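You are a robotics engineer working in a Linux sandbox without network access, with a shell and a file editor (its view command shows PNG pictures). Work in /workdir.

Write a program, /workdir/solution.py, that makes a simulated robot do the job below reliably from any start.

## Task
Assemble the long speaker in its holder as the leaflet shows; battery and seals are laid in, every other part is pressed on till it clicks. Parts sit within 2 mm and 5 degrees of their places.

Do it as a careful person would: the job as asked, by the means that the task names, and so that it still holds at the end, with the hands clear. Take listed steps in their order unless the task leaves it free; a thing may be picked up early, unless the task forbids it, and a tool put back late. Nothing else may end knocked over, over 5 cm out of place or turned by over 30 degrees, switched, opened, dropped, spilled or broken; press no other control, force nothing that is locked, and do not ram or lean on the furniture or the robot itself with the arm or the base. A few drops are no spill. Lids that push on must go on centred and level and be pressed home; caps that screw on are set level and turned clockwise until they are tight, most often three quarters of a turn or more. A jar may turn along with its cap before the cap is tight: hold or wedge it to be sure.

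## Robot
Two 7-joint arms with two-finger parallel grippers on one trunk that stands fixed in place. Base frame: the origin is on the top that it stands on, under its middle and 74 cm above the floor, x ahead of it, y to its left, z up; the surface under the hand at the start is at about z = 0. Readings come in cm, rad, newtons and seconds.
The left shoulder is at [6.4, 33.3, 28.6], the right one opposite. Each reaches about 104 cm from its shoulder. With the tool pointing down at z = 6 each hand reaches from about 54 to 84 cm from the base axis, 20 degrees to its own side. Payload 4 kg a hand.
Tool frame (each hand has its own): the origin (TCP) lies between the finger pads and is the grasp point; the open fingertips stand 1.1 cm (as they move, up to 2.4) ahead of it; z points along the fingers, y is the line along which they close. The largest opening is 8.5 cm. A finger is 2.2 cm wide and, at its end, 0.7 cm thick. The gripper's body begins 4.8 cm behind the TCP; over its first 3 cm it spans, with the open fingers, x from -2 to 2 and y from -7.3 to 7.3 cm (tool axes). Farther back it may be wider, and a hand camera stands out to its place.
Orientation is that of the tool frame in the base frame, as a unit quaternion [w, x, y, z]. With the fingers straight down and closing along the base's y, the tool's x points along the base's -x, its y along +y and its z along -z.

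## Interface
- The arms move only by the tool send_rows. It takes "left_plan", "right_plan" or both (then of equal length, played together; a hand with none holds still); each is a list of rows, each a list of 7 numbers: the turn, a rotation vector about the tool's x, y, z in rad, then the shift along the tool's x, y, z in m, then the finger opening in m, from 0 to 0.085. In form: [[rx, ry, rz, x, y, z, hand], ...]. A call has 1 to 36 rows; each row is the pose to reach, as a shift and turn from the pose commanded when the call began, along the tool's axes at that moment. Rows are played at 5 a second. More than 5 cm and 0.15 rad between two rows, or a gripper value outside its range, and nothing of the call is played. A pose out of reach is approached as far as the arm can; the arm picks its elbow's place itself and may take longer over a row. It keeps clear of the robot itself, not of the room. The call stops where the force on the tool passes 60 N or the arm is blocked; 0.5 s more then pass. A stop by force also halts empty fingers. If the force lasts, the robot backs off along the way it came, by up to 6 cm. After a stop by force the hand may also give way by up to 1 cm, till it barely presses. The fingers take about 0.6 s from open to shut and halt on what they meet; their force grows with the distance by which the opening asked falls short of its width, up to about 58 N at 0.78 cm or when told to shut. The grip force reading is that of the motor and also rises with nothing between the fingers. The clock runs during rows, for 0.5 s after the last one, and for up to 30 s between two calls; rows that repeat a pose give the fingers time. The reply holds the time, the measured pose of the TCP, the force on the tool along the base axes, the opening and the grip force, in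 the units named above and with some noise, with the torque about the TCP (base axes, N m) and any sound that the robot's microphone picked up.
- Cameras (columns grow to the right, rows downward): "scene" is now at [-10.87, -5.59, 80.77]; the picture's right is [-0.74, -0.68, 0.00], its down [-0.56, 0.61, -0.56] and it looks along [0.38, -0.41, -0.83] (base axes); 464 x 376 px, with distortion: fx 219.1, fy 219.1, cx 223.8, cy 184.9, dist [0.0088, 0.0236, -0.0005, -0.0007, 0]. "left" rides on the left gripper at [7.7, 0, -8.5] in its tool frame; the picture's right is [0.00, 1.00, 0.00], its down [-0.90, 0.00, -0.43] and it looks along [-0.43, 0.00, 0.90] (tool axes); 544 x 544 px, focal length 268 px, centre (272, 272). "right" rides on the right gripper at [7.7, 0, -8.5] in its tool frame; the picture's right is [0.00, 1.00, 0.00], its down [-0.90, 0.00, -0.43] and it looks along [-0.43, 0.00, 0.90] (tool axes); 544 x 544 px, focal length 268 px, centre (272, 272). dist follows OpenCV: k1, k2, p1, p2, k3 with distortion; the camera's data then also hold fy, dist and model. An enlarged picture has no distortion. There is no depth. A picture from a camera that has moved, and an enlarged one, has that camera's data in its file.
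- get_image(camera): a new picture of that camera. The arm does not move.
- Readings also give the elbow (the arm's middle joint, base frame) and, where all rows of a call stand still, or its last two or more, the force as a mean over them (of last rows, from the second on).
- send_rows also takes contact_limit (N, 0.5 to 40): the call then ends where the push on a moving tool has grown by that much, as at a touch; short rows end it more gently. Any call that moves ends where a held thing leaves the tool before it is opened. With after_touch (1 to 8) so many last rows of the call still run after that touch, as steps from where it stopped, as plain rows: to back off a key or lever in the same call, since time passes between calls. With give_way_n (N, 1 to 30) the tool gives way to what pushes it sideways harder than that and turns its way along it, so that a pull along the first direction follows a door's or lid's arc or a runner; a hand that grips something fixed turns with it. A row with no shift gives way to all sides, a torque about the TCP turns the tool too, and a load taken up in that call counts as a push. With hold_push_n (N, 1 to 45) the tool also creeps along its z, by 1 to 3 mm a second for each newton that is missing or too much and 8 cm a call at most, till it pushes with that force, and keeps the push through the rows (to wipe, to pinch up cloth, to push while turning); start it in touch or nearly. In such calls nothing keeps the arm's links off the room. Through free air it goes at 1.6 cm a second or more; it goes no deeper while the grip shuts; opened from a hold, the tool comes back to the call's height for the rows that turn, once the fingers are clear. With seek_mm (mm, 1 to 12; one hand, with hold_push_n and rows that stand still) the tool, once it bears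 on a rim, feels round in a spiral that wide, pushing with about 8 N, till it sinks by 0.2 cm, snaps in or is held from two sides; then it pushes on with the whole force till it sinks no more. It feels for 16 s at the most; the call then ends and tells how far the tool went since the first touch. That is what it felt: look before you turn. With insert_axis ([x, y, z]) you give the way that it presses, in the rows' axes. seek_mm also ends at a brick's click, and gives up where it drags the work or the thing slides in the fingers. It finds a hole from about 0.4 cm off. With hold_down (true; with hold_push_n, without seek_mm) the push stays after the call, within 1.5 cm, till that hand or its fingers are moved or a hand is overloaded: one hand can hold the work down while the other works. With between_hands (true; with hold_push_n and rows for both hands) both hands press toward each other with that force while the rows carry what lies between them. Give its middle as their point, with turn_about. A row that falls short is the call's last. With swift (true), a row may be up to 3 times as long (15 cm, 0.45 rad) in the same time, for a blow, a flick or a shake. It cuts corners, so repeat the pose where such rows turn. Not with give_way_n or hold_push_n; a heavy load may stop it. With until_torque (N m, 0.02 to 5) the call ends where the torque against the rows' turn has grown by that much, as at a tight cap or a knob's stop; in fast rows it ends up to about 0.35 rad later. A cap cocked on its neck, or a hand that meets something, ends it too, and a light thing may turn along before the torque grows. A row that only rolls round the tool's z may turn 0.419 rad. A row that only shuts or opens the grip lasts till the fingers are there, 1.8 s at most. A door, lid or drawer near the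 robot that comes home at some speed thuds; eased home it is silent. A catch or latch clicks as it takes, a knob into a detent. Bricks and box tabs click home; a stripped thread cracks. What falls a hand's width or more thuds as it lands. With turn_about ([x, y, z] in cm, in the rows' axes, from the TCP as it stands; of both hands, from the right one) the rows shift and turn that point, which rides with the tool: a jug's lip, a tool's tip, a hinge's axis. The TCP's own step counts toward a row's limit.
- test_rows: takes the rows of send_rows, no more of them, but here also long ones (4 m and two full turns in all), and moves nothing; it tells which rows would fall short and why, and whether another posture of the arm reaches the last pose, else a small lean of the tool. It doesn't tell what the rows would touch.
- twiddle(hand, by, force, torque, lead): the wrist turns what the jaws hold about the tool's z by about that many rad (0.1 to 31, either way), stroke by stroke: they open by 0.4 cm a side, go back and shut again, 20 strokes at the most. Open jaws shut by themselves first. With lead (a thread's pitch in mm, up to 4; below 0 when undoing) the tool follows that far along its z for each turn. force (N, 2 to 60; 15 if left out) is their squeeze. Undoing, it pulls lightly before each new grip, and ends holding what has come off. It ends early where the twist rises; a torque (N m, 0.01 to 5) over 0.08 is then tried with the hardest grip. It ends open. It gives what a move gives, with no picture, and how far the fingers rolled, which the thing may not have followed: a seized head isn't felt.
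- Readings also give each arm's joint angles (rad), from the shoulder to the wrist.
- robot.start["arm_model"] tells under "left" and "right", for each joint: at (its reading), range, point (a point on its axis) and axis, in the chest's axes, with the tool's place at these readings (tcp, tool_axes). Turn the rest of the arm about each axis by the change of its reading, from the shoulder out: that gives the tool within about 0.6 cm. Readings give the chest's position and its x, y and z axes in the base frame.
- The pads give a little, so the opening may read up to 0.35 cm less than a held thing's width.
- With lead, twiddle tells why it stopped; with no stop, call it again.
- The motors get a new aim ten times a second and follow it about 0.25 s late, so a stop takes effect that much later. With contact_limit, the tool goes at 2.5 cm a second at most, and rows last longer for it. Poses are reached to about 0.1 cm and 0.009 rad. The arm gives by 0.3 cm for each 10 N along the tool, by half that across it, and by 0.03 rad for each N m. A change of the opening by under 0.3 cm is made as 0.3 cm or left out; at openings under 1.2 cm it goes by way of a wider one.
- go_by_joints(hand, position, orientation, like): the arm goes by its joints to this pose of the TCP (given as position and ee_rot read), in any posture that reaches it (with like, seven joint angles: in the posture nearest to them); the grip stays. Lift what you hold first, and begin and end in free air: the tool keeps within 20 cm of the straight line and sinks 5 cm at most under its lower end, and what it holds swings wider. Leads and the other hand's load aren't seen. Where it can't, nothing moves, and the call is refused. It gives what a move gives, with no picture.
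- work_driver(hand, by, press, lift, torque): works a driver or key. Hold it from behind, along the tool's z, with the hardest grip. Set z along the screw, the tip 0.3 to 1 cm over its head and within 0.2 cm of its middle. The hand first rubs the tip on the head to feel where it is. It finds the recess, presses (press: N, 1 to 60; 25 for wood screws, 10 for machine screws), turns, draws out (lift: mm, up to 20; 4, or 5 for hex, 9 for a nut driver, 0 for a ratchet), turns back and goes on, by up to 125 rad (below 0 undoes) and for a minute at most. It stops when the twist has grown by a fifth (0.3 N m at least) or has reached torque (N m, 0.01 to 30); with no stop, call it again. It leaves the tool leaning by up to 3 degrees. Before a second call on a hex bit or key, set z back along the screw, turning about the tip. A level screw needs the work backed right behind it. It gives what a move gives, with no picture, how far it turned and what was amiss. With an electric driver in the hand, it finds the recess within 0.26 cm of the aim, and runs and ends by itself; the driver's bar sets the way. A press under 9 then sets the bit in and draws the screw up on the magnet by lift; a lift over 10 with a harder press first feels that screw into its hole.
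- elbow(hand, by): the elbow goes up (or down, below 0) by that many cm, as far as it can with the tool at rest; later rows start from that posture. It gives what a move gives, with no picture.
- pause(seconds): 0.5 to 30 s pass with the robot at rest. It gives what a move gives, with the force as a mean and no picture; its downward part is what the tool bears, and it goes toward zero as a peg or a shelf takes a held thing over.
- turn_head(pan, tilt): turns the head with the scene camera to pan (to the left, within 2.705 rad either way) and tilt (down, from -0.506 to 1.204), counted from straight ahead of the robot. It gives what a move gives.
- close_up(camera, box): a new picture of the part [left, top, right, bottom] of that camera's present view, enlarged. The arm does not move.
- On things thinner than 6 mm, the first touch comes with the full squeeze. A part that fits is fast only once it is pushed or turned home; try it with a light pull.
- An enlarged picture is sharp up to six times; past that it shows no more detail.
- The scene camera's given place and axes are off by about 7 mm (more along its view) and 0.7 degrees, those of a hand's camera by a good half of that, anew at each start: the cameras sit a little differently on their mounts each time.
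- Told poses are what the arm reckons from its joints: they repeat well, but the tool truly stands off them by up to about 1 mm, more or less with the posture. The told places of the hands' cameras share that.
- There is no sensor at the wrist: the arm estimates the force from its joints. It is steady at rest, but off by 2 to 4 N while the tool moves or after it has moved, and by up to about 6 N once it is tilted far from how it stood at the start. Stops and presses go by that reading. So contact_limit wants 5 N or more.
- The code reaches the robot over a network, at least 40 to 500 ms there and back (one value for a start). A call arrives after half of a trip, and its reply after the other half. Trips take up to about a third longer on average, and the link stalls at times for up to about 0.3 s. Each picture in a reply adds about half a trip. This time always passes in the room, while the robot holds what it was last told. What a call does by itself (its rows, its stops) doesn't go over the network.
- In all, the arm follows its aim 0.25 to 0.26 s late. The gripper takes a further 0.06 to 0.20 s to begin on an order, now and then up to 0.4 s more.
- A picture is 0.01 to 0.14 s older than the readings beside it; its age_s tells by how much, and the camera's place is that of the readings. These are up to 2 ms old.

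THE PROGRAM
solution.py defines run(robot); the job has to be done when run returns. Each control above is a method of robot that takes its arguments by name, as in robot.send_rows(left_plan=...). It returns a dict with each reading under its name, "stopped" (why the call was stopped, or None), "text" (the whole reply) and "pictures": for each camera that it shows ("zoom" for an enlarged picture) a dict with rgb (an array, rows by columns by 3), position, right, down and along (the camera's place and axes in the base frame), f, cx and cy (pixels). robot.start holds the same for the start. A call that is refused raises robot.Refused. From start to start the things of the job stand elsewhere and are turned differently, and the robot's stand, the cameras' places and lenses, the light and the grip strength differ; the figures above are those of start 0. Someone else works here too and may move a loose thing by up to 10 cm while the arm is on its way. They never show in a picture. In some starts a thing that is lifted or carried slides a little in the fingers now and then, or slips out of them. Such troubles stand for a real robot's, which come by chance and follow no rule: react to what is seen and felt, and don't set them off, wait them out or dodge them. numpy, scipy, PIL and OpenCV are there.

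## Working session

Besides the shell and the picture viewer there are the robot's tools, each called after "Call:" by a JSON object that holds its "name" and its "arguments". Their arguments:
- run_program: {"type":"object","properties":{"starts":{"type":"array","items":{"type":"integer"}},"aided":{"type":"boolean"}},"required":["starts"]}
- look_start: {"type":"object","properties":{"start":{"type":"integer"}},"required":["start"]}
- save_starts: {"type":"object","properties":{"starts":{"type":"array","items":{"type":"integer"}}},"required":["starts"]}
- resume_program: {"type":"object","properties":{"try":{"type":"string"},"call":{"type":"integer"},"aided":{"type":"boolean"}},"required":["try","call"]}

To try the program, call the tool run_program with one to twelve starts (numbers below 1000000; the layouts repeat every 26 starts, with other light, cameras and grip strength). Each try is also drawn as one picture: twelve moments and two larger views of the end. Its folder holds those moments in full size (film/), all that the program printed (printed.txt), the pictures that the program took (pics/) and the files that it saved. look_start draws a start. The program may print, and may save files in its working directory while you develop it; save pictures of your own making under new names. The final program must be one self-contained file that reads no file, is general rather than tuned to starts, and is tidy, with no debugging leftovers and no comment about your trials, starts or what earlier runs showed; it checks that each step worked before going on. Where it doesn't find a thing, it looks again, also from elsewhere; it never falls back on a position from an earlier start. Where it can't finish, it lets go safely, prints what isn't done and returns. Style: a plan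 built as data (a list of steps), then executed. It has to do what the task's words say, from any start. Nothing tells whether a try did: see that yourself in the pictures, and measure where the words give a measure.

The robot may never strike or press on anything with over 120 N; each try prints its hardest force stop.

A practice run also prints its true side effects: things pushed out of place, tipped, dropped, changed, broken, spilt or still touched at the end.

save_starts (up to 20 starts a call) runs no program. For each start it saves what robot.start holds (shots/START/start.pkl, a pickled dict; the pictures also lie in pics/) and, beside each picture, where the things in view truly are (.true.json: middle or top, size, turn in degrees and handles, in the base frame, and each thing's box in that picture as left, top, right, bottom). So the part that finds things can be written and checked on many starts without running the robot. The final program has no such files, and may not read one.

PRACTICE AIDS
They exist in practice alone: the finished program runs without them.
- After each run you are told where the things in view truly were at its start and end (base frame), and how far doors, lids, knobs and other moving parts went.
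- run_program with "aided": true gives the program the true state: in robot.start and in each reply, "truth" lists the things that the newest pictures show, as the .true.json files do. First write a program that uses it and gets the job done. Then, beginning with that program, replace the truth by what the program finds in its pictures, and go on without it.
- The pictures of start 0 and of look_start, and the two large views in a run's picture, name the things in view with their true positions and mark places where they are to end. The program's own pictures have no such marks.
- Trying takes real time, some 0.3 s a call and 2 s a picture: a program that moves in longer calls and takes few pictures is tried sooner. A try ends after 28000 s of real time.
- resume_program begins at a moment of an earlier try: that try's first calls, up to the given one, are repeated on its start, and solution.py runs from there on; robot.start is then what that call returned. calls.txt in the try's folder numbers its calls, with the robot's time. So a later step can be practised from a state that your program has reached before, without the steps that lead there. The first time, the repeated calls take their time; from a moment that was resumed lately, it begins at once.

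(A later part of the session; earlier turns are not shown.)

```bash
cd /workdir; cat src/b_models.py; cat dev/tip.py; cat dev/dbg.py
```

```text
# ---------------------------------------------------------------- the speaker and its parts

BOTH = (1, -1)
ALONG, ACROSS = 0.0, np.pi / 2


@dataclass(frozen=True)
class Grip:
    """Where the fingers take a part: at (x, y), closing in a direction, on faces between two heights.

    They come down wider than the part by the gape, and let go by opening by the slack and sliding along x. A grip that
    cannot seat the part only moves it. It holds as long as the hand's lean is between two angles.
    """
    x: float
    direction: float
    width: float
    low: float
    high: float
    slack: float = 0.5
    squeeze: float = 0.4
    slide: float = 0.0
    drop: float = 0.0
    seats: bool = True
    y: float = 0.0
    cost: float = 0.0
    leans: tuple = (0.0, 1.0)
    gape: float = 0.7

    @property
    def opening(self):
        return round(self.width + self.gape, 2)


def tips(x, opening, height, *directions):
    """Ways to set the fingertips on top of a part."""
    return tuple(Grip(x, direction, opening, height, height + 0.05, slack=0) for direction in directions)


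@dataclass(frozen=True, eq=False)
class Kind:
    """A kind of part; it is the same in so many turns about its upright axis, and if reversible upside down too.

    A domed one has the same outline either way up, but a rounded top and a flat underside.
    """
    name: str
    shape: Shape
    turns: int
    grips: tuple
    presses: tuple
    reversible: bool = False
    domed: bool = False


ROUND = 24

FITTINGS = Shape(
    0.08,
    *(Block(x, 0, 0.25, 1.6, 1.2, 1.9, edges="top") for x in (-8.375, -1.625)),
    *(Block(x, 1.3 * side, 0.8, 0.3, 1.2, 1.9, edges="top") for x in (-7.2, -3.6) for side in BOTH),
    *(rod(x, 1.7 * side, 0.8, 1.2, 1.8, edges="top") for x in (1.2, 6.4, 8.4) for side in BOTH))

CAVITY = Block(0, 0, 18.4, 5, 1.2, 4.8, 0.2, edges="top")
THICK_WALLS = Shape(50.0, Block(0, 0, 24, 11, 0, 4.8, holes=(CAVITY,)))

SHELL = Shape(
    0.12,
    Block(0, 0, 19, 5.6, 0.8, 4.8, 0.5, edges="top", holes=(CAVITY,)),
    Block(0, 0, 19, 5.6, 0.8, 1.2, 0.5, edges=""),
    *FITTINGS.blocks)

HOLDER = Shape(
    0.2,
    Block(0, 0, 23.6, 9.6, 0, 0.8, edges="top"),
    *(Block(6.5 * end, 3.41 * side, 2.95, 1.15, 0.8, 2.6, bevel=0.15, colour="blue") for end in BOTH for side in BOTH),
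    *(Block(10.11 * end, 0, 1.15, 2.95, 0.8, 2.6, bevel=0.15, colour="blue") for end in BOTH),
    *(rod(11 * end, 4 * side, size, 0.8, 0.85, edges="") for size in (0.25, 0.75) for end in BOTH for side in BOTH))

SHELL_IN_HOLDER = Shape(0.15, *SHELL.blocks, *HOLDER.blocks)

BATTERY = Kind("battery", Shape(
    0.08,
    Block(0, 0, 6.4, 2.2, 0, 1.6, 0.3, 0.3, colour="blue"),
    *(Block(2.4 * end, 0, 0.002, 2.22, 0.3, 1.3, edges="side") for end in BOTH),
    *(Block(2.4 * end, 0, 0.002, 1.7, 1.5, 1.62, edges="top") for end in BOTH)),
    2, (Grip(2.75, ACROSS, 2.2, 0.8, 1.6, slack=0.1, slide=2.3),
        Grip(0, ACROSS, 2.2, 0.3, 1.4, seats=False), Grip(0, ALONG, 6.4, 0.3, 1.4, seats=False),
        Grip(0, ALONG, 6.4, 0.8, 1.6, seats=False)),
    tips(0, 0, 1.6, ALONG, ACROSS), reversible=True)

CLIP = Kind("clip", Shape(
    0.05,
    Block(0, 0, 1.4, 2.9, 1.0, 1.3, bevel=0.06, edges="top side", colour="white"),
    Block(0, 0, 1.4, 2.3, 1.0, 1.3, edges="foot"),
    *(Block(0, 1.3 * side, 1.4, 0.3, 0, 1.0, edges="foot side") for side in BOTH)),
    2, (Grip(0, ALONG, 1.4, 0.62, 1.3, drop=0.3), Grip(0, ACROSS, 2.9, 0.5, 1.3, seats=False, cost=1)),
    tips(0, 0, 1.3, ALONG, ACROSS))

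BOARD = Kind("board", Shape(
    0.08,
    Block(0, 0, 8.2, 4.4, 0, 0.16, colour="green",
          holes=(rod(-3.6, -1.7, 0.47, 0, 0.16, edges="top"), rod(1.6, 1.7, 0.47, 0, 0.16, edges="top"))),
    Block(-2.7, 0, 1.8, 0.8, 0.16, 0.56),
    *(Block(0.2 + 0.3525 * fin, 0, 0.19, 1.6, 0.16, 1.56, edges="top") for fin in range(-2, 3)),
    Block(0.2, 0, 1.56, 1.56, 0.16, 1.45, edges=""),
    *(Block(2.8, y, 1.2, 1.2, 0.16, 0.86, edges="top") for y in (1.1, -1.5)),
    rod(2.8, 1.1, 0.6, 0.86, 4.35, bevel=0.12, edges="top side"),
    rod(2.8, -1.5, 0.6, 0.86, 4.15, bevel=0.12, edges="top side"),
    *(rod(x, y, 0.56, 0.85, 0.86, edges="top") for x, y in ((-1.2, 1.6), (-0.4, 1.7), (0.4, -1.7)))),
    1, (Grip(0.2, ACROSS, 1.6, 0.96, 1.56, slack=0.4), Grip(0.2, ALONG, 1.6, 0.96, 1.56, slack=0.4)),
    tips(0.2, 0, 1.56, ALONG, ACROSS))

MODULE = Kind("module", Shape(
    0.05,
    Block(0, 0, 2.4, 1.4, 0.4, 0.6, edges="top side", colour="red"),
    Block(0, 0, 2.4, 0.9, 0.4, 0.5, edges="foot"),
    *(Block(0, 0.575 * side, 2.4, 0.25, 0, 0.4, edges="foot side") for side in BOTH),
    Block(0, 0, 1.6, 1.15, 0.6, 1.0, edges="top side")),
    2, (Grip(0, ACROSS, 1.4, 0.03, 0.6), Grip(0, ALONG, 2.4, 0.03, 0.6, seats=False)),
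    tips(0, 0, 1.0, ALONG, ACROSS))

BAFFLE = Kind("baffle", Shape(
    0.1,
    Block(0, 0, 19, 5.6, 0.6, 1.0, 0.5, colour="black",
          holes=(*(rod(x, 0, 3.3, 0.6, 1.0, edges="foot") for x in (-6.6, 2.8)), rod(-1.9, 0, 2.85, 0.6, 1.0),
                 *(rod(7.6, y, 0.78, 0.6, 1.0) for y in (1.1, -1.5)))),
    *(rod(x, 0, 3.6, 1.0, 1.35, edges="top", holes=(rod(x, 0, 3.3, 1.0, 1.35, edges="top"),)) for x in (-6.6, 2.8)),
    *(rod(x, 2.3 * side, 0.32, 1.0, 1.7, edges="") for x in (-9, 5.2) for side in BOTH),
    *(Block(0, 2.325 * side, 17, 0.25, 0, 0.6, edges="") for side in BOTH)),
    1, (Grip(0.3, ACROSS, 5.6, 0.45, 1.0, slack=0.8),
        *(Grip(5 * end, ACROSS, 5.6, 0.3, 1.0, seats=False, cost=3) for end in BOTH)),
    tips(0.3, 3.8, 1.0, ACROSS))

SEAL = Kind("seal", Shape(
    0.06,
    rod(0, 0, 4.4, 0, 0.4, colour="orange", holes=(rod(0, 0, 3.7, 0, 0.4),))),
    ROUND, (Grip(1.88, ALONG, 0.65, -0.06, 0.4, slack=0.7, squeeze=0.65, drop=0.42, leans=(0, 0.1)),
            Grip(2.03, ALONG, 0.65, -0.06, 0.1, slack=0.7, squeeze=0.65, drop=0.42, leans=(0.3, 0.7), cost=2)),
    tips(0, 3.4, 0.4, ALONG), reversible=True)

DRIVER = Kind("driver", Shape(
    0.06,
    rod(0, 0, 4.4, 1.87, 2.37, colour="black"),
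    rod(0, 0, 3.22, 2.37, 2.4, edges="top", holes=(rod(0, 0, 2.5, 2.36, 2.38, edges="top"),)),
    rod(0, 0, 1.0, 2.37, 2.45, edges="", colour="copper"),
    rod(0, 0, 3.2, 1.6, 1.87, edges="foot"),
    rod(0, 0, 2.7, 1.3, 1.6, edges=""),
    rod(0, 0, 2.2, 0, 1.3, edges="foot side")),
    ROUND, (Grip(0, ALONG, 4.4, 1.75, 2.37),), tips(0, 3.3, 2.37, ALONG))

DISC = Kind("bass disc", Shape(
    0.06,
    rod(0, 0, 3.6, 0.5, 0.9, colour="black"),
    rod(0, 0, 2.2, 0.9, 1.6, bevel=0.08, edges="top side"),
    rod(0, 0, 2.75, 0, 0.5)),
    ROUND, (Grip(0, ALONG, 2.2, 1.0, 1.55),), tips(0, 0, 1.6, ALONG))

BUTTON = Kind("button", Shape(0.04, rod(0, 0, 1.4, 0, 1.1, bevel=0.08, colour="orange")),
              ROUND, (Grip(0, ALONG, 1.4, 0.25, 1.05),), tips(0, 0, 1.1, ALONG), domed=True)

KNOB = Kind("knob", Shape(0.05, rod(0, 0, 1.97, 0, 1.5, bevel=0.1, colour="black")),
            ROUND, (Grip(0, ALONG, 2.0, 0.4, 1.45),), tips(0, 0, 1.5, ALONG), domed=True)

GRILLE = Kind("grille", Shape(
    0.1,
    Block(0, 0, 15.2, 5.6, 0, 1.6, 0.5, holes=(Block(0, 0, 14.6, 5.0, 0, 1.35, 0.2, edges="foot"),)),
    Block(0, 0, 14.6, 5.0, 1.35, 1.45, 0.2, edges="foot"),
    Block(0, 0, 14.8, 5.2, 1.45, 1.6, edges="", colour="white", holes=(Block(0, 0, 14.36, 4.76, 1.5, 1.6, edges="top"),)),
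    Block(0, 0, 14.36, 4.76, 1.45, 1.5, edges="", colour="black")),
    2, (Grip(0, ACROSS, 5.6, 0.4, 1.6, slack=0.8),
        *(Grip(x, ACROSS, 5.6, 0.3, 1.6, seats=False, cost=3) for x in (3, 5.8))),
    tips(0, 4.4, 1.6, ACROSS))

KINDS = GRILLE, BAFFLE, BOARD, BATTERY, SEAL, DRIVER, DISC, MODULE, BUTTON, KNOB, CLIP


# ---------------------------------------------------------------- the gripper

WIDE_OPEN = 8.5
DOWN = np.diag([-1.0, 1.0, -1.0])
MOUNT = pose((7.7, 0, -8.44), Rotation.from_euler("zy", (np.pi / 2, -0.4459)).as_matrix())


def tip_ahead(opening):
    """How far the fingertips stand ahead of the tool's origin."""
    return np.sqrt(33.05 - (opening / 2 - 0.57) ** 2) - 3.3


@cache
def gripper_shape(opening):
    """What the gripper hides from its own camera."""
    half, tip = opening / 2, tip_ahead(opening)
    fingers = [Block(0, side * (half + inner + thick / 2), wide, thick, tip - foot, tip - top, edges="")
               for side in BOTH
               for wide, inner, thick, top, foot in ((2.2, 0, 0.7, 0, 3.8), (1.5, 0.7, 0.7, 0.6, 3.8),
                                                     (2.8, 0.1, 3.4, 3.7, 6.5), (4.0, -0.3, 4.5, 5.5, 9.0))]
    return Shape(1.0, *fingers, Block(0, 0, 2.4, 8, -12, -4.8, edges=""), rod(0, 0, 7.6, -12, -7.2, edges=""))


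@cache
def gripper_balls(opening):
    """Balls (x, y, z, radius) in the tool's frame that cover the hand and keep it clear of things."""
    half, tip = opening / 2, tip_ahead(opening)
    pads = [(x, y, back, 0) for x in np.linspace(-1.1, 1.1, 5) for y in (0.12, 0.72) for back in (0, 0.5, 1.2, 2.0, 3.0)]
    carriers = [(x, 1.33, back, 0) for x in (-0.75, 0, 0.75) for back in (1.0, 1.7, 2.4, 3.1, 3.7)]
    knuckles = [(x, y, back, radius) for x in (-0.5, 0.5)
                for y, back, radius in ((1.2, 4.7, 0.9), (2.3, 5.3, 1.1), (2.0, 7.0, 1.8), (1.5, 9.0, 2.0))]
    fingers = [(x, side * (half + y), tip - back, radius) for x, y, back, radius in pads + carriers + knuckles
               for side in BOTH]
    body = [(0, 0, -7.3, 2.6), (0, 4.6, -9.5, 2.6), (0, -4.6, -9.5, 2.6), (8.2, 0, -9.8, 3.6), (5, 0, -12.5, 3.0),
            *((0, 0, -z, 4.8) for z in (12, 16, 20, 24, 28, 31))]
    return np.array(fingers + body)


class FingerEdges:
    """Edges of the wide open gripper that its own camera sees."""
    LINES = (((1.1, 4.88, -2.5), (1.1, 4.88, 0.4)), ((1.1, 4.39, -2.5), (1.1, 4.39, 0.4)),
             ((-1.1, 4.25, -2.4), (-1.1, 4.25, 0.4)), ((1.1, 4.45, -2.62), (1.1, 4.8, -2.62)),
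             ((0.95, 4.4, 0.94), (0.95, 4.8, 0.94)), ((1.13, 0.85, -4.87), (1.13, 1.4, -4.87)),
             ((1.13, 0.1, -5.045), (1.13, 0.7, -4.895)))

    def __init__(self):
        ends = np.array([np.multiply(line, (1, side, 1)) for line in self.LINES for side in BOTH])
        share = np.linspace(0, 1, 16)[:, None, None]
        self.points = (ends[:, 0] * (1 - share) + ends[:, 1] * share).reshape(-1, 3)
        self.directions = np.tile(unit(ends[:, 1] - ends[:, 0]), (len(share), 1))

    def edges_seen(self, eye):
        return self.points, self.directions

# practice only: one part is dropped into the shell, and the shell is tipped out at once
TIP={}
WHICH=(3,1,3,2,3,0); PATIENCE=1
def SETUP(robot):
    global UNTIL
    for n in range(99):
        try: os.mkdir(f'/workdir/dev/tick/{n}'); break
        except FileExistsError: pass
    k=WHICH[n%len(WHICH)]; TIP['rng']=np.random.default_rng(int(time.time()*1000)%10**9+n); TIP['step']=PLAN[k]; UNTIL=k+1; print('TIP',PLAN[k].name)
def redrop(job):
    hand,step,rng=job.hand,TIP.pop('step'),TIP['rng']; part=hand.part
    off=np.r_[rng.normal(0,1.2)-1.0*(step.kind is MODULE),np.clip(rng.normal(0,.5),-1,1),0]
    low=carry(part.frame,part.kind.shape.skin)[:,2].min(); by=carry(job.scene.shell,np.array(step.seat)+off)-part.middle; by[2]=5.8-low
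    _travel(job,hand,shifted(hand.pose,by)); log('DROP',off); w=hand.opening; hand.part=None
    hand.set_opening(hand.width+1.5); hand.part=part; hand.set_opening(w); raise Trouble('test drop')
_aim=Job.aim_at_seat
Job.aim_at_seat=lambda job,step: redrop(job) if step is TIP.get('step') else _aim(job,step)
_tip=Job.tip_out
def tip_out(job,part):
    _tip(job,part); v=job.hand.look_at(part.kind.shape,part.frame,3); Image.fromarray(v.rgb).save(f'tipped{job.tippings}.jpg')
    log('SPILT at',job.spilt_at.round(1),[(t['name'],t['centre'],t.get('tilt')) for t in LAST[0].get('truth') or [] if any(w in t['name'] for w in ('battery','module','board','shell'))])
Job.tip_out=tip_out

import pickle, time, os, sys, traceback
from PIL import Image
np.set_printoptions(precision=3,suppress=True,linewidth=200)
class Enough(BaseException): pass
LIMIT=[5]; COUNT=[0]; LOG=[None]; NCALL=[0]; LAST=[{}]; T0=time.time(); JOB=[None]
def log(*a):
    if LOG[0] is None: LOG[0]=open('log.txt','a',buffering=1)
    print(f'[{NCALL[0]}]',*a,file=LOG[0])
def kname(k): return k.name.replace(' ','_')
def shape_name(s):
    for k in KINDS:
        if k.shape is s: return kname(k)
    return {id(LEAFLET):'leaflet',id(SHELL_IN_HOLDER):'holder',id(HOLDER):'bare'}.get(id(s),'fingers' if isinstance(s,FingerEdges) else 'shell')
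def keep(name,view,**kw):
    pickle.dump(dict(png=cv2.imencode('.png',view.rgb)[1],camera=view.camera,f=view.focal,c=view.centre+.5,tool=view.known[0][1] if view.known else None,
        width=-1 if not view.known else round(2*(view.known[0][0].blocks[0].y-.35),1),**kw),open(name+'.pkl','wb'))
def state(job):
    s=job.scene
    return dict(loose=[(kname(p.kind),p.frame) for p in s.loose if not p.lost],done=[x.name for x in PLAN if x not in s.todo],shell=s.shell,bench=s.bench,leaf=[f for sh,f in s.furniture if sh is LEAFLET],
      hands={k:(h.mount_error,h.offset,h.opening) for k,h in job.hands.items()},working=job.hand.side if job.hand else None)
_find=find
def find(views,shape,frame,leeway,pivot=None,grain=.06):
    found=_find(views,shape,frame,leeway,pivot,grain); tag=sys._getframe(1).f_code.co_name
    if tag=='<listcomp>': tag=sys._getframe(2).f_code.co_name
    if tag in('locate','refined','realigned'): return found
    COUNT[0]+=1; name=f"{COUNT[0]:03d}_{tag}_{shape_name(shape)}"; view=views[0]
    log('FIND',name,'match %.2f'%found.match,step_of(inverse(frame)@found.frame),'at',found.frame[:3,3].round(2),round(np.degrees(yaw_of(found.frame))))
    draw(view,shape,found.frame,name)
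    keep(name,view,before=frame,frame=found.frame,leeway=leeway,pivot=pivot,state=state(JOB[0]),match=found.match)
    return found
_locate=locate
def locate(view,kind,frame):
    found=_locate(view,kind,frame); tag=sys._getframe(1).f_code.co_name
    if tag=='inspect' or tag=='take_stock' and found.match<.5:
        COUNT[0]+=1; name=f"{COUNT[0]:03d}_{tag}_{kname(kind)}"
        log('LOCATE',name,'match %.2f'%found.match,step_of(inverse(frame)@found.frame),'at',found.frame[:3,3].round(2),round(np.degrees(yaw_of(found.frame))))
        draw(view,kind.shape,found.frame,name); keep(name,view,before=frame,frame=found.frame,state=state(JOB[0]),match=found.match)
    return found
_identify=identify
def identify(view,kind,place,earlier=None,**k):
    t=time.time(); found=_identify(view,kind,place,earlier,**k); COUNT[0]+=1; name=f"{COUNT[0]:03d}_identify_{kname(kind)}"
    log('IDENT',name,'match %.2f'%found.match,'at',carry(found.frame,kind.shape.middle).round(2),'up',found.frame[2,:3].round(2),'tilt',round(np.degrees(tilt_of(found.frame))),'%.0fs'%(time.time()-t))
    tr=[(t['centre'],t.get('yaw'),t.get('tilt')) for t in LAST[0].get('truth') or [] if TRUE[kind.name] in t['name']]
    if tr: log('      truth',tr)
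    draw(view,kind.shape,found.frame,name); keep(name,view,place=place,frame=found.frame,state=state(JOB[0]),match=found.match,truth=tr,mask=None if view.mask is None else cv2.imencode('.png',np.uint8(255*view.mask))[1],diff=sys._getframe(2).f_code.co_name=='search_holder')
    return found
TRUE={'shell':'shell','battery':'battery pack','clip':'clip','board':'board','module':'module','baffle':'baffle','seal':'seal','driver':'driver','bass disc':'disc','button':'button','knob':'knob','grille':'grille'}
_changes=changes
def changes(before,view):
    r=_changes(before,view); COUNT[0]+=1; name=f'{COUNT[0]:03d}_changes'; keep(name+'_ref',before); keep(name+'_now',view,state=state(JOB[0]))
    im=(255*(view.rgb/255.)**.7*(.6+.4*r[...,None])).astype(np.uint8); Image.fromarray(im).save(name+'.jpg',quality=85); log('CHANGES',name,int(r.sum())); return r
_recognise=recognise
def recognise(view,kind,place):
    found=_recognise(view,kind,place); COUNT[0]+=1; name=f"{COUNT[0]:03d}_recognise_{kname(kind)}"
    log('RECOG',name,'match %.2f'%found.match,'at',found.frame[:3,3].round(2),round(np.degrees(yaw_of(found.frame))))
    draw(view,kind.shape,found.frame,name); keep(name,view,place=place,frame=found.frame,state=state(JOB[0]),match=found.match)
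    return found
def draw(view,shape,frame,name):
    im=(255*(view.rgb/255.)**.7).astype(np.uint8)
    for u in view.edges(shape,frame)[1]: cv2.circle(im,(int(u[0]*16),int(u[1]*16)),10,(255,0,255),-1,cv2.LINE_AA,4)
    Image.fromarray(im).save(name+'.jpg',quality=85)
_fit=fit
def fit(views,shape,frame,leeway,pivot=None,*a,**k):
    found=_fit(views,shape,frame,leeway,pivot,*a,**k); tag=sys._getframe(1).f_code.co_name
    if tag in('sight_held','<lambda>'): log('FIT ',tag,'match %.2f'%found.match,step_of(inverse(frame)@found.frame))
    return found
_sightings=sightings
def sightings(view,shape,turns,spots):
    r=_sightings(view,shape,turns,spots); r and r[0].match>.25 and log('  seen' if len(spots)>5 else '    zoom',shape_name(shape),' '.join('%.2f@%.1f,%.1f,%.1f'%(f.match,*f.frame[:3,3]) for f in r[:4])); return r
_round=Hand.look_round
def look_round(self):
    v=_round(self); COUNT[0]+=1; name=f'{COUNT[0]:03d}_round'; keep(name,v,state=state(JOB[0])); Image.fromarray(v.rgb).save(name+'.jpg',quality=85); log('ROUND',name,self.side,self.pose[:3,3].round()); return v
Hand.look_round=look_round
_read=Hand.read
def read(self,reply):
    _read(self,reply); f=sys._getframe(1); names=[]
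    while f and len(names)<5:
        if f.f_code.co_name not in('play','g','<listcomp>'): names.append(f.f_code.co_name)
        f=f.f_back
    who=[n for n in names if n not in('follow','go','set_opening','rise','wrapped')]
    log('  ',self.side[0],names[0],who[0] if who else '',self.pose[:3,3].round(2),'F',self.force.round(0),'w',self.width,'g',reply[self.side+'_grip_force'],'t',reply['clock'],'j3 %.2f'%self.joints[2],reply.get('heard') or '',(self.stopped or '').replace('the force on the tool changed by as much as was asked','TOUCH').split('; the commanded')[0][:110])
Hand.read=read
def wrap(name,show):
    f=getattr(Job,name)
    def wrapped(self,*a,**k):
        log(name.upper(),show(self,*a,**k))
        try: return f(self,*a,**k)
        except Trouble as e:
            if name in('install','recover'): log('TROUBLE',e)
            if name=='install' and ('to be found' in str(e) or 'no hand can' in str(e) or 'drawn aside' in str(e) or 'no longer' in str(e)):
                LAST[0]['n']=LAST[0].get('n',0)+1
                if LAST[0]['n']>LIMIT[0]: raise Enough('lost')
            raise
        except Exception:
            if name in('install','recover'): log('BUG',traceback.format_exc()[-1500:]); print('BUG',traceback.format_exc()[-300:])
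            raise
    setattr(Job,name,wrapped)
def save(job,step):
    if len(PLAN)-len(job.scene.todo)>=UNTIL: raise Enough('enough')
    LAST[0]['n']=0; pickle.dump(state(job),open(f'state_{NCALL[0]}.pkl','wb')); return step.name+f' real {time.time()-T0:.0f}'
wrap('perform',save); wrap('install',lambda j,s,p,c:s.name+(' IN SEAT' if p else '')); wrap('recover',lambda j,s,c:'')
def show_way(j,w):
    h=w.hold; g=h.grip; t=w.frame@h.tool
    return f'{kname(w.part.kind)} {w.part.middle.round(1)} tilt {np.degrees(tilt_of(w.frame)):.0f} {h.side} lean {np.degrees(h.lean):.0f} w {g.width:.1f} low {g.low:.2f} gcost {g.cost:.1f} cost {w.cost:.1f} close {t[:3,1].round(2)}'+('' if w.spot is None else f' -> spot {w.spot[:3,3].round(1)} tilt {np.degrees(tilt_of(w.spot)):.0f}')
wrap('tip_out',lambda j,p:''); wrap('inspect',show_way); wrap('drag',lambda j,p:'')
wrap('lay_down',lambda j,s:f'{s[:3,3].round(1)} tilt {np.degrees(np.arccos(min(1,s[2,2]))):.0f}'); wrap('lower',lambda j,s,g:g[:3,3].round(2))
_choose=Job.choose
def choose(j,s):
    t=time.time()
    try: return _choose(j,s)
    finally: log('choose took %.1f'%(time.time()-t))
Job.choose=choose
DROPS={}; CURRENT=[None]
_travel=Job.travel
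def travel(j,hand,goal):
    todo=DROPS.get((CURRENT[0] or j.scene.todo[0]).name) if hand.part and sys._getframe(1).f_code.co_name=='aim_at_seat' else None
    if not todo: return _travel(j,hand,goal)
    where,height,tip=todo.pop(0)
    if where=='here': hand.rise(height)
    else:
        _travel(j,hand,goal); hand.go(shifted(hand.pose,j.scene.shell[:3,:3]@np.array([*where,height])),stride=1)
    if tip: hand.go(hand.pose@pose(axes=turn('y',tip)))
    log('DROP',where,height,hand.part.frame[:3,3].round(1)); w=hand.opening; part=hand.part; hand.part=None
    hand.set_opening(hand.width+1.5); hand.part=part; hand.set_opening(w); raise Trouble('test drop')
Job.travel=travel
_seat=Job.sight_seat
def sight_seat(j,s): r=_seat(j,s); log('SEAT aside %.2f above %.2f'%r[1:]); return r
Job.sight_seat=sight_seat
_init=Job.__init__
def init(self,robot): _init(self,robot); JOB[0]=self
Job.__init__=init
class Counted:
    def __init__(s,r): s.r=r; s.start=r.start; s.Refused=r.Refused
    def __getattr__(s,k):
        f=getattr(s.r,k)
        def g(**kw):
            NCALL[0]+=1
            try: r=f(**kw)
            except s.Refused as e: log('REFUSED',k,str(e)[:200],np.round(kw.get('position',0),1),np.round(kw.get('like',0),2)); raise
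            if k=='close_up': LAST[0]['truth']=r.get('truth')
            if k=='close_up' and r.get('heard'): log('   heard',r['heard'])
            return r
        return g
BYNAME={**{k.name:k for k in KINDS},**{kname(k):k for k in KINDS}}
def load_state(job,d):
    s=job.scene; s.loose=[Part(BYNAME[k],f) for k,f in d["loose"] if k in BYNAME]; s.done+=tuple(PLAN[:d['done']] if isinstance(d['done'],int) else [x for x in PLAN if x.name in d['done']]); s.todo=[x for x in PLAN if x not in s.done]; s.shell=d['shell']; s.bench=d['bench']
    s.furniture+=[(SURROUNDINGS,s.bench)]+[(LEAFLET,f) for f in d['leaf']]; job.hand=job.hands[d['working']]
    for k,v in d['hands'].items(): h=job.hands[k]; h.mount_error,h.offset,h.opening=v
    job.spots=s.table_spots(); job.unseen=np.ones(len(job.spots))
RESUME=None; FALLEN=None; UNTIL=99; SETUP=None
_run=run
def run(robot):
    if callable(SETUP): SETUP(robot)
    if RESUME:
        d=pickle.load(open(RESUME,'rb')); d=d.get('state',d)
        NCALL[0]=FALLEN or int(RESUME.split('_')[-1][:-4]); Job.find_workplace=lambda job: load_state(job,d)
        if FALLEN:
            _put=Job.put_in
            def put_in(job,step):
                Job.put_in=_put; h=job.hand; h.opening=h.width
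                p=min(job.scene.parts(step.kind),key=lambda p:gap(p.frame,h.pose)); p.lost=True; p.frame=h.pose; raise Trouble('resumed after a fall')
            Job.put_in=put_in
    try: _run(Counted(robot))
    except Enough as e: print(e)
    except Exception: print(traceback.format_exc()[-900:])
    print('real',round(time.time()-T0),'calls',NCALL[0])
```

```bash
cd /workdir; cat src/d_arms.py; cat dev/lg.sh; ls runs | tail -12
```

```text
# ---------------------------------------------------------------- the arms

UPPER_ARM, FOREARM, WRIST_TO_TOOL = 42.08, 31.43, 30.95
SHOULDER = {"left": np.array([6.0, 33.0, 28.58]), "right": np.array([6.0, -33.0, 28.58])}
JOINT_SIGNS = {"left": np.array([-1, 1, 1, 1, 1, 1, 1]), "right": np.array([1, 1, -1, 1, -1, 1, -1])}
JOINT_LOW = np.array([-2.6, -0.25, 0, 0.3, -2.0, 0.2, -np.pi])
JOINT_HIGH = np.array([2.6, 1.6, 0, 2.5, 2.0, 1.95, np.pi])
HALF_TURN = np.diag([-1.0, -1.0, 1.0])
GIVE = np.array([0.015, 0.015, 0.03])


class Trouble(Exception):
    """A step did not go as it should."""


class OutOfReach(Trouble):
    """The arm could not follow a move in the posture that it had."""


def joints_for(side, tool):
    """The joint angles for a tool pose, with the elbow up; the arm is stretched where the pose is too far."""
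    wrist = tool[:3, 3] - WRIST_TO_TOOL * tool[:3, 2] - SHOULDER[side]
    bend = np.clip((wrist @ wrist - UPPER_ARM ** 2 - FOREARM ** 2) / (2 * UPPER_ARM * FOREARM), -1, 1)
    elbow, swing = np.arccos(bend), np.arctan2(wrist[1], wrist[0])
    lift = np.arctan2(np.hypot(*wrist[:2]), wrist[2]) - np.arctan2(FOREARM * np.sin(elbow), UPPER_ARM + FOREARM * bend)
    rest = (turn("z", swing) @ turn("y", lift + elbow)).T @ tool[:3, :3] @ HALF_TURN
    return np.array([swing, lift, 0, elbow, np.arctan2(rest[1, 2], rest[0, 2]), np.arccos(np.clip(rest[2, 2], -1, 1)),
                     np.arctan2(rest[2, 1], -rest[2, 0])])


def tool_at(side, joints):
    swing, lift, _, elbow = joints[:4]
    upper, fore = turn("z", swing) @ turn("y", lift), turn("z", swing) @ turn("y", lift + elbow)
    axes = fore @ turn("z", joints[4]) @ turn("y", joints[5]) @ turn("z", joints[6]) @ HALF_TURN
    return pose(SHOULDER[side] + UPPER_ARM * upper[:, 2] + FOREARM * fore[:, 2] + WRIST_TO_TOOL * axes[:, 2], axes)


def give_of(side, tool):
    """How far the tool gives way to a force: a matrix in cm for each newton."""
    joints = joints_for(side, tool)
    levers = np.array([(tool_at(side, joints + 1e-3 * step) - tool_at(side, joints))[:3, 3] for step in np.eye(7)])
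    return 10 * levers.T @ levers + 0.015 * (np.eye(3) + np.outer(tool[:3, 2], tool[:3, 2]))


def arm_balls(side, joints):
    """Balls that cover the upper arm and the forearm."""
    swing = turn("z", joints[0])
    elbow = SHOULDER[side] + UPPER_ARM * swing @ turn("y", joints[1])[:, 2]
    wrist = elbow + FOREARM * swing @ turn("y", joints[1] + joints[3])[:, 2]
    centres = np.vstack([np.linspace(SHOULDER[side], elbow, 6)[2:], np.linspace(elbow, wrist, 5)[1:]])
    return np.c_[centres, np.full(len(centres), 6.0)]


def reaches(side, tool, count=7):
    joints = joints_for(side, tool)
    return ((JOINT_LOW <= joints) & (joints <= JOINT_HIGH))[:count].all()


def between(start, end, stride, swing=0.12):
    """Poses along the straight way from start to end, the end among them."""
    step = step_of(inverse(start) @ end)
    count = int(max(np.linalg.norm(step[:3]) / stride, np.linalg.norm(step[3:]) / swing)) + 1
    return [start @ nudge(step * (k + 1) / count) for k in range(count)]


class Hand:
    """One arm with its gripper and camera; held is the pose, in the tool's frame, of the part that it holds."""

    def __init__(self, robot, side):
        self.robot, self.side = robot, side
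        self.mount_error, self.offset = None, np.zeros(3)
        self.opening, self.clicks = WIDE_OPEN, 0
        self.part, self.held = None, None
        self.read(robot.start)
        self.aim = self.reading

    @property
    def pose(self):
        return shifted(self.reading, self.offset)

    def read(self, reply):
        axes = Rotation.from_quat(np.roll(reply[self.side + "_ee_rot"], -1)).as_matrix()
        self.reading = pose(reply[self.side + "_position"], axes)
        self.force = np.array(reply[self.side + "_wrist_force"])
        self.width = reply[self.side + "_width"]
        self.joints = reply[self.side + "_joint angles"] * JOINT_SIGNS[self.side]
        self.stopped = reply["stopped"]
        self.listen(reply)

    def listen(self, reply):
        self.clicks += "snap" in (reply.get("heard") or "")

    def feel_part(self):
        """Keeps track of the held part, and notices its loss."""
        if self.part:
            self.part.frame = self.pose @ self.held
            if self.width < self.opening + 0.12 or "left the tool" in (self.stopped or ""):
                self.part.lost, self.part = True, None
                raise Trouble("it is not between the fingers")

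    def play(self, poses, loaded=False, **options):
        """Sends the tool through the poses in one call; tells why it was stopped, if it was."""
        goals = [shifted(goal, -self.offset) for goal in poses]
        steps = [step_of(inverse(self.aim) @ goal) for goal in goals]
        rows = [[*step[3:].tolist(), *(step[:3] / 100).tolist(), self.opening / 100] for step in steps]
        try:
            self.read(self.robot.send_rows(**{self.side + "_plan": rows}, **options))
        except self.robot.Refused as refusal:
            raise Trouble(f"a move of the {self.side} hand was refused: {refusal}") from None
        lag = self.reading[:3, 3] - goals[-1][:3, 3]
        if loaded and not self.stopped:
            self.aim = goals[-1]
        elif self.stopped or np.linalg.norm(lag) > 0.4:
            self.aim = shifted(self.reading, -GIVE * self.force)
        elif np.linalg.norm(self.force) < 5:
            self.aim = shifted(pose(goals[-1][:3, 3], self.reading[:3, :3]), 0.35 * lag)
        else:
            self.aim = goals[-1]
        self.feel_part()
        return self.stopped

    def follow(self, waypoints, stride=3.0, **options):
        """Sends the tool along straight lines; a repeated waypoint is a rest."""
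        poses = [shifted(self.aim, self.offset)]
        for waypoint in waypoints:
            poses += between(poses[-1], waypoint, stride)
        for chunk in (poses[first:first + 22] for first in range(1, len(poses), 22)):
            if self.play(chunk, **options) or np.linalg.norm(self.pose[:3, 3] - chunk[-1][:3, 3]) > 0.8:
                return self.stopped or "it fell short"
        return None

    def go(self, *waypoints, stride=3.0, **options):
        """A move that has to arrive."""
        stopped = self.follow([*waypoints, waypoints[-1]], stride, **options)
        if stopped:
            raise (Trouble if self.stopped else OutOfReach)(f"the {self.side} hand did not arrive: {stopped}")

    def swing_to(self, joints):
        """Goes by the joints, which also puts the elbow up; tells whether the arm was willing to."""
        goal = tool_at(self.side, joints)
        orientation = np.roll(Rotation.from_matrix(goal[:3, :3]).as_quat(), 1).tolist()
        try:
            self.read(self.robot.go_by_joints(hand=self.side, position=goal[:3, 3].tolist(), orientation=orientation,
                                              like=(joints * JOINT_SIGNS[self.side]).tolist()))
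        except self.robot.Refused:
            return False
        self.aim = self.reading if self.stopped else pose(goal[:3, 3], self.reading[:3, :3])
        self.feel_part()
        if self.stopped:
            raise Trouble(f"the {self.side} hand did not arrive: {self.stopped}")
        return True

    def lift_elbow(self):
        """Puts the elbow up again where it has drifted aside."""
        if abs(self.joints[2]) > 0.5:
            try:
                self.read(self.robot.elbow(hand=self.side, by=15))
            except self.robot.Refused:
                return
            self.feel_part()

    def winding(self):
        """The whole turns that the last joint has made."""
        return 2 * np.pi * round((self.joints[6] - joints_for(self.side, self.pose)[6]) / (2 * np.pi))

    def rise(self, height, stride=1.5):
        self.go(shifted(self.pose, height * UP), stride=stride)

    def press(self, force, depth):
        """Presses straight down till a click, the force or the depth is reached, and lets up again."""
        start, rest, clicks = self.pose, self.force.clip(-2, 2), self.clicks
        lead, give = np.zeros(3), give_of(self.side, start) @ UP
        for _ in range(8):
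            missing = (force * UP + rest - self.force).clip(-14, 14)
            if self.clicks > clicks or missing[2] < 3 or start[2, 3] - self.pose[2, 3] > depth:
                break
            lead -= 0.9 * give * missing[2] + GIVE * missing * (1, 1, 0)
            if self.play([shifted(start, lead)] * 2, loaded=True):
                break
        self.play([at_height(start, self.pose[2, 3] + 0.05)] * 2)

    def set_opening(self, opening):
        self.opening = float(np.clip(opening, 0, WIDE_OPEN))
        self.play([shifted(self.aim, self.offset)] * 2)

    def picture(self, box):
        reply = self.robot.close_up(camera=self.side, box=[float(edge) for edge in box])
        self.listen(reply)
        return reply["pictures"]["zoom"]

    def box_round(self, points):
        """The square part of the camera's view that holds the points."""
        seen = carry(inverse(self.pose @ MOUNT @ self.mount_error), points)
        pixels = np.clip(272 + 267.9 * seen[:, :2] / np.maximum(seen[:, 2:], 1), 0, 544)
        half = np.clip(np.ptp(pixels, axis=0).max() / 2 + 8, 46, 272)
        middle = np.clip((pixels.min(0) + pixels.max(0)) / 2, half, 544 - half)
        return np.r_[middle - half, middle + half]

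    def view_of(self, picture):
        camera = camera_pose(picture)
        tool = camera @ inverse(MOUNT)
        self.offset = tool[:3, 3] - self.reading[:3, 3]
        return View(picture, camera @ self.mount_error, [(gripper_shape(round(self.width, 1)), tool)])

    def look_at(self, shape, frame, margin, things=()):
        """An enlarged view of a shape and of a margin round it."""
        points = carry(frame, shape.corners + margin * np.sign(shape.corners - shape.middle) * (1, 1, 0))
        return self.view_of(self.picture(self.box_round(points))).among(things)

    def look_round(self):
        """The camera's whole view, put together from four enlarged pictures."""
        tiles = [[self.picture((x, y, x + 272, y + 272)) for x in (0, 272)] for y in (0, 272)]
        whole = np.vstack([np.hstack([tile["rgb"] for tile in row]) for row in tiles])
        return self.view_of({**tiles[0][0], "rgb": whole})

    def calibrate(self):
        """Finds how the camera really sits, from the edges of the open fingers."""
        boxes = ((40, 270, 230, 460), (314, 270, 504, 460), (182, 364, 362, 544))
        views = [View(self.picture(box), MOUNT) for box in boxes]
        rough = find(views, FingerEdges(), np.eye(4), (0.45, 0.45, 0.7, 0.004, 0.004, 0.005), MOUNT, 0.1).frame
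        best = find(views, FingerEdges(), rough, (0.15, 0.15, 0.2, 0.006, 0.006, 0.006), rough @ MOUNT, 0.05)
        if best.match < 0.6:
            raise Trouble(f"the {self.side} camera does not see its fingers well")
        self.mount_error = inverse(best.frame @ MOUNT) @ MOUNT
#!/bin/bash
# lg.sh run [from] [to]: the log without plain moves
grep -v "^\[[0-9]*\]    [lr] \(swing_to\|follow swing\|follow glide\|follow wipe\|lift_elbow\).*j3 [-0-9.]*  $" /workdir/runs/$1*/log.txt | awk -v a=${2:-0} -v b=${3:-99999} -F'[][]' '$2>=a && $2<=b' | sed 's/stopped in row [0-9]* ([a-z]* hand): //; s/  */ /g' | cut -c1-${W:-160}
060_start100
060_start127
060_start76
060_start77
060_start78
060_start83
060_start94
060_start99
061_start1040
061_start1045
061_start1047
061_start1056
```

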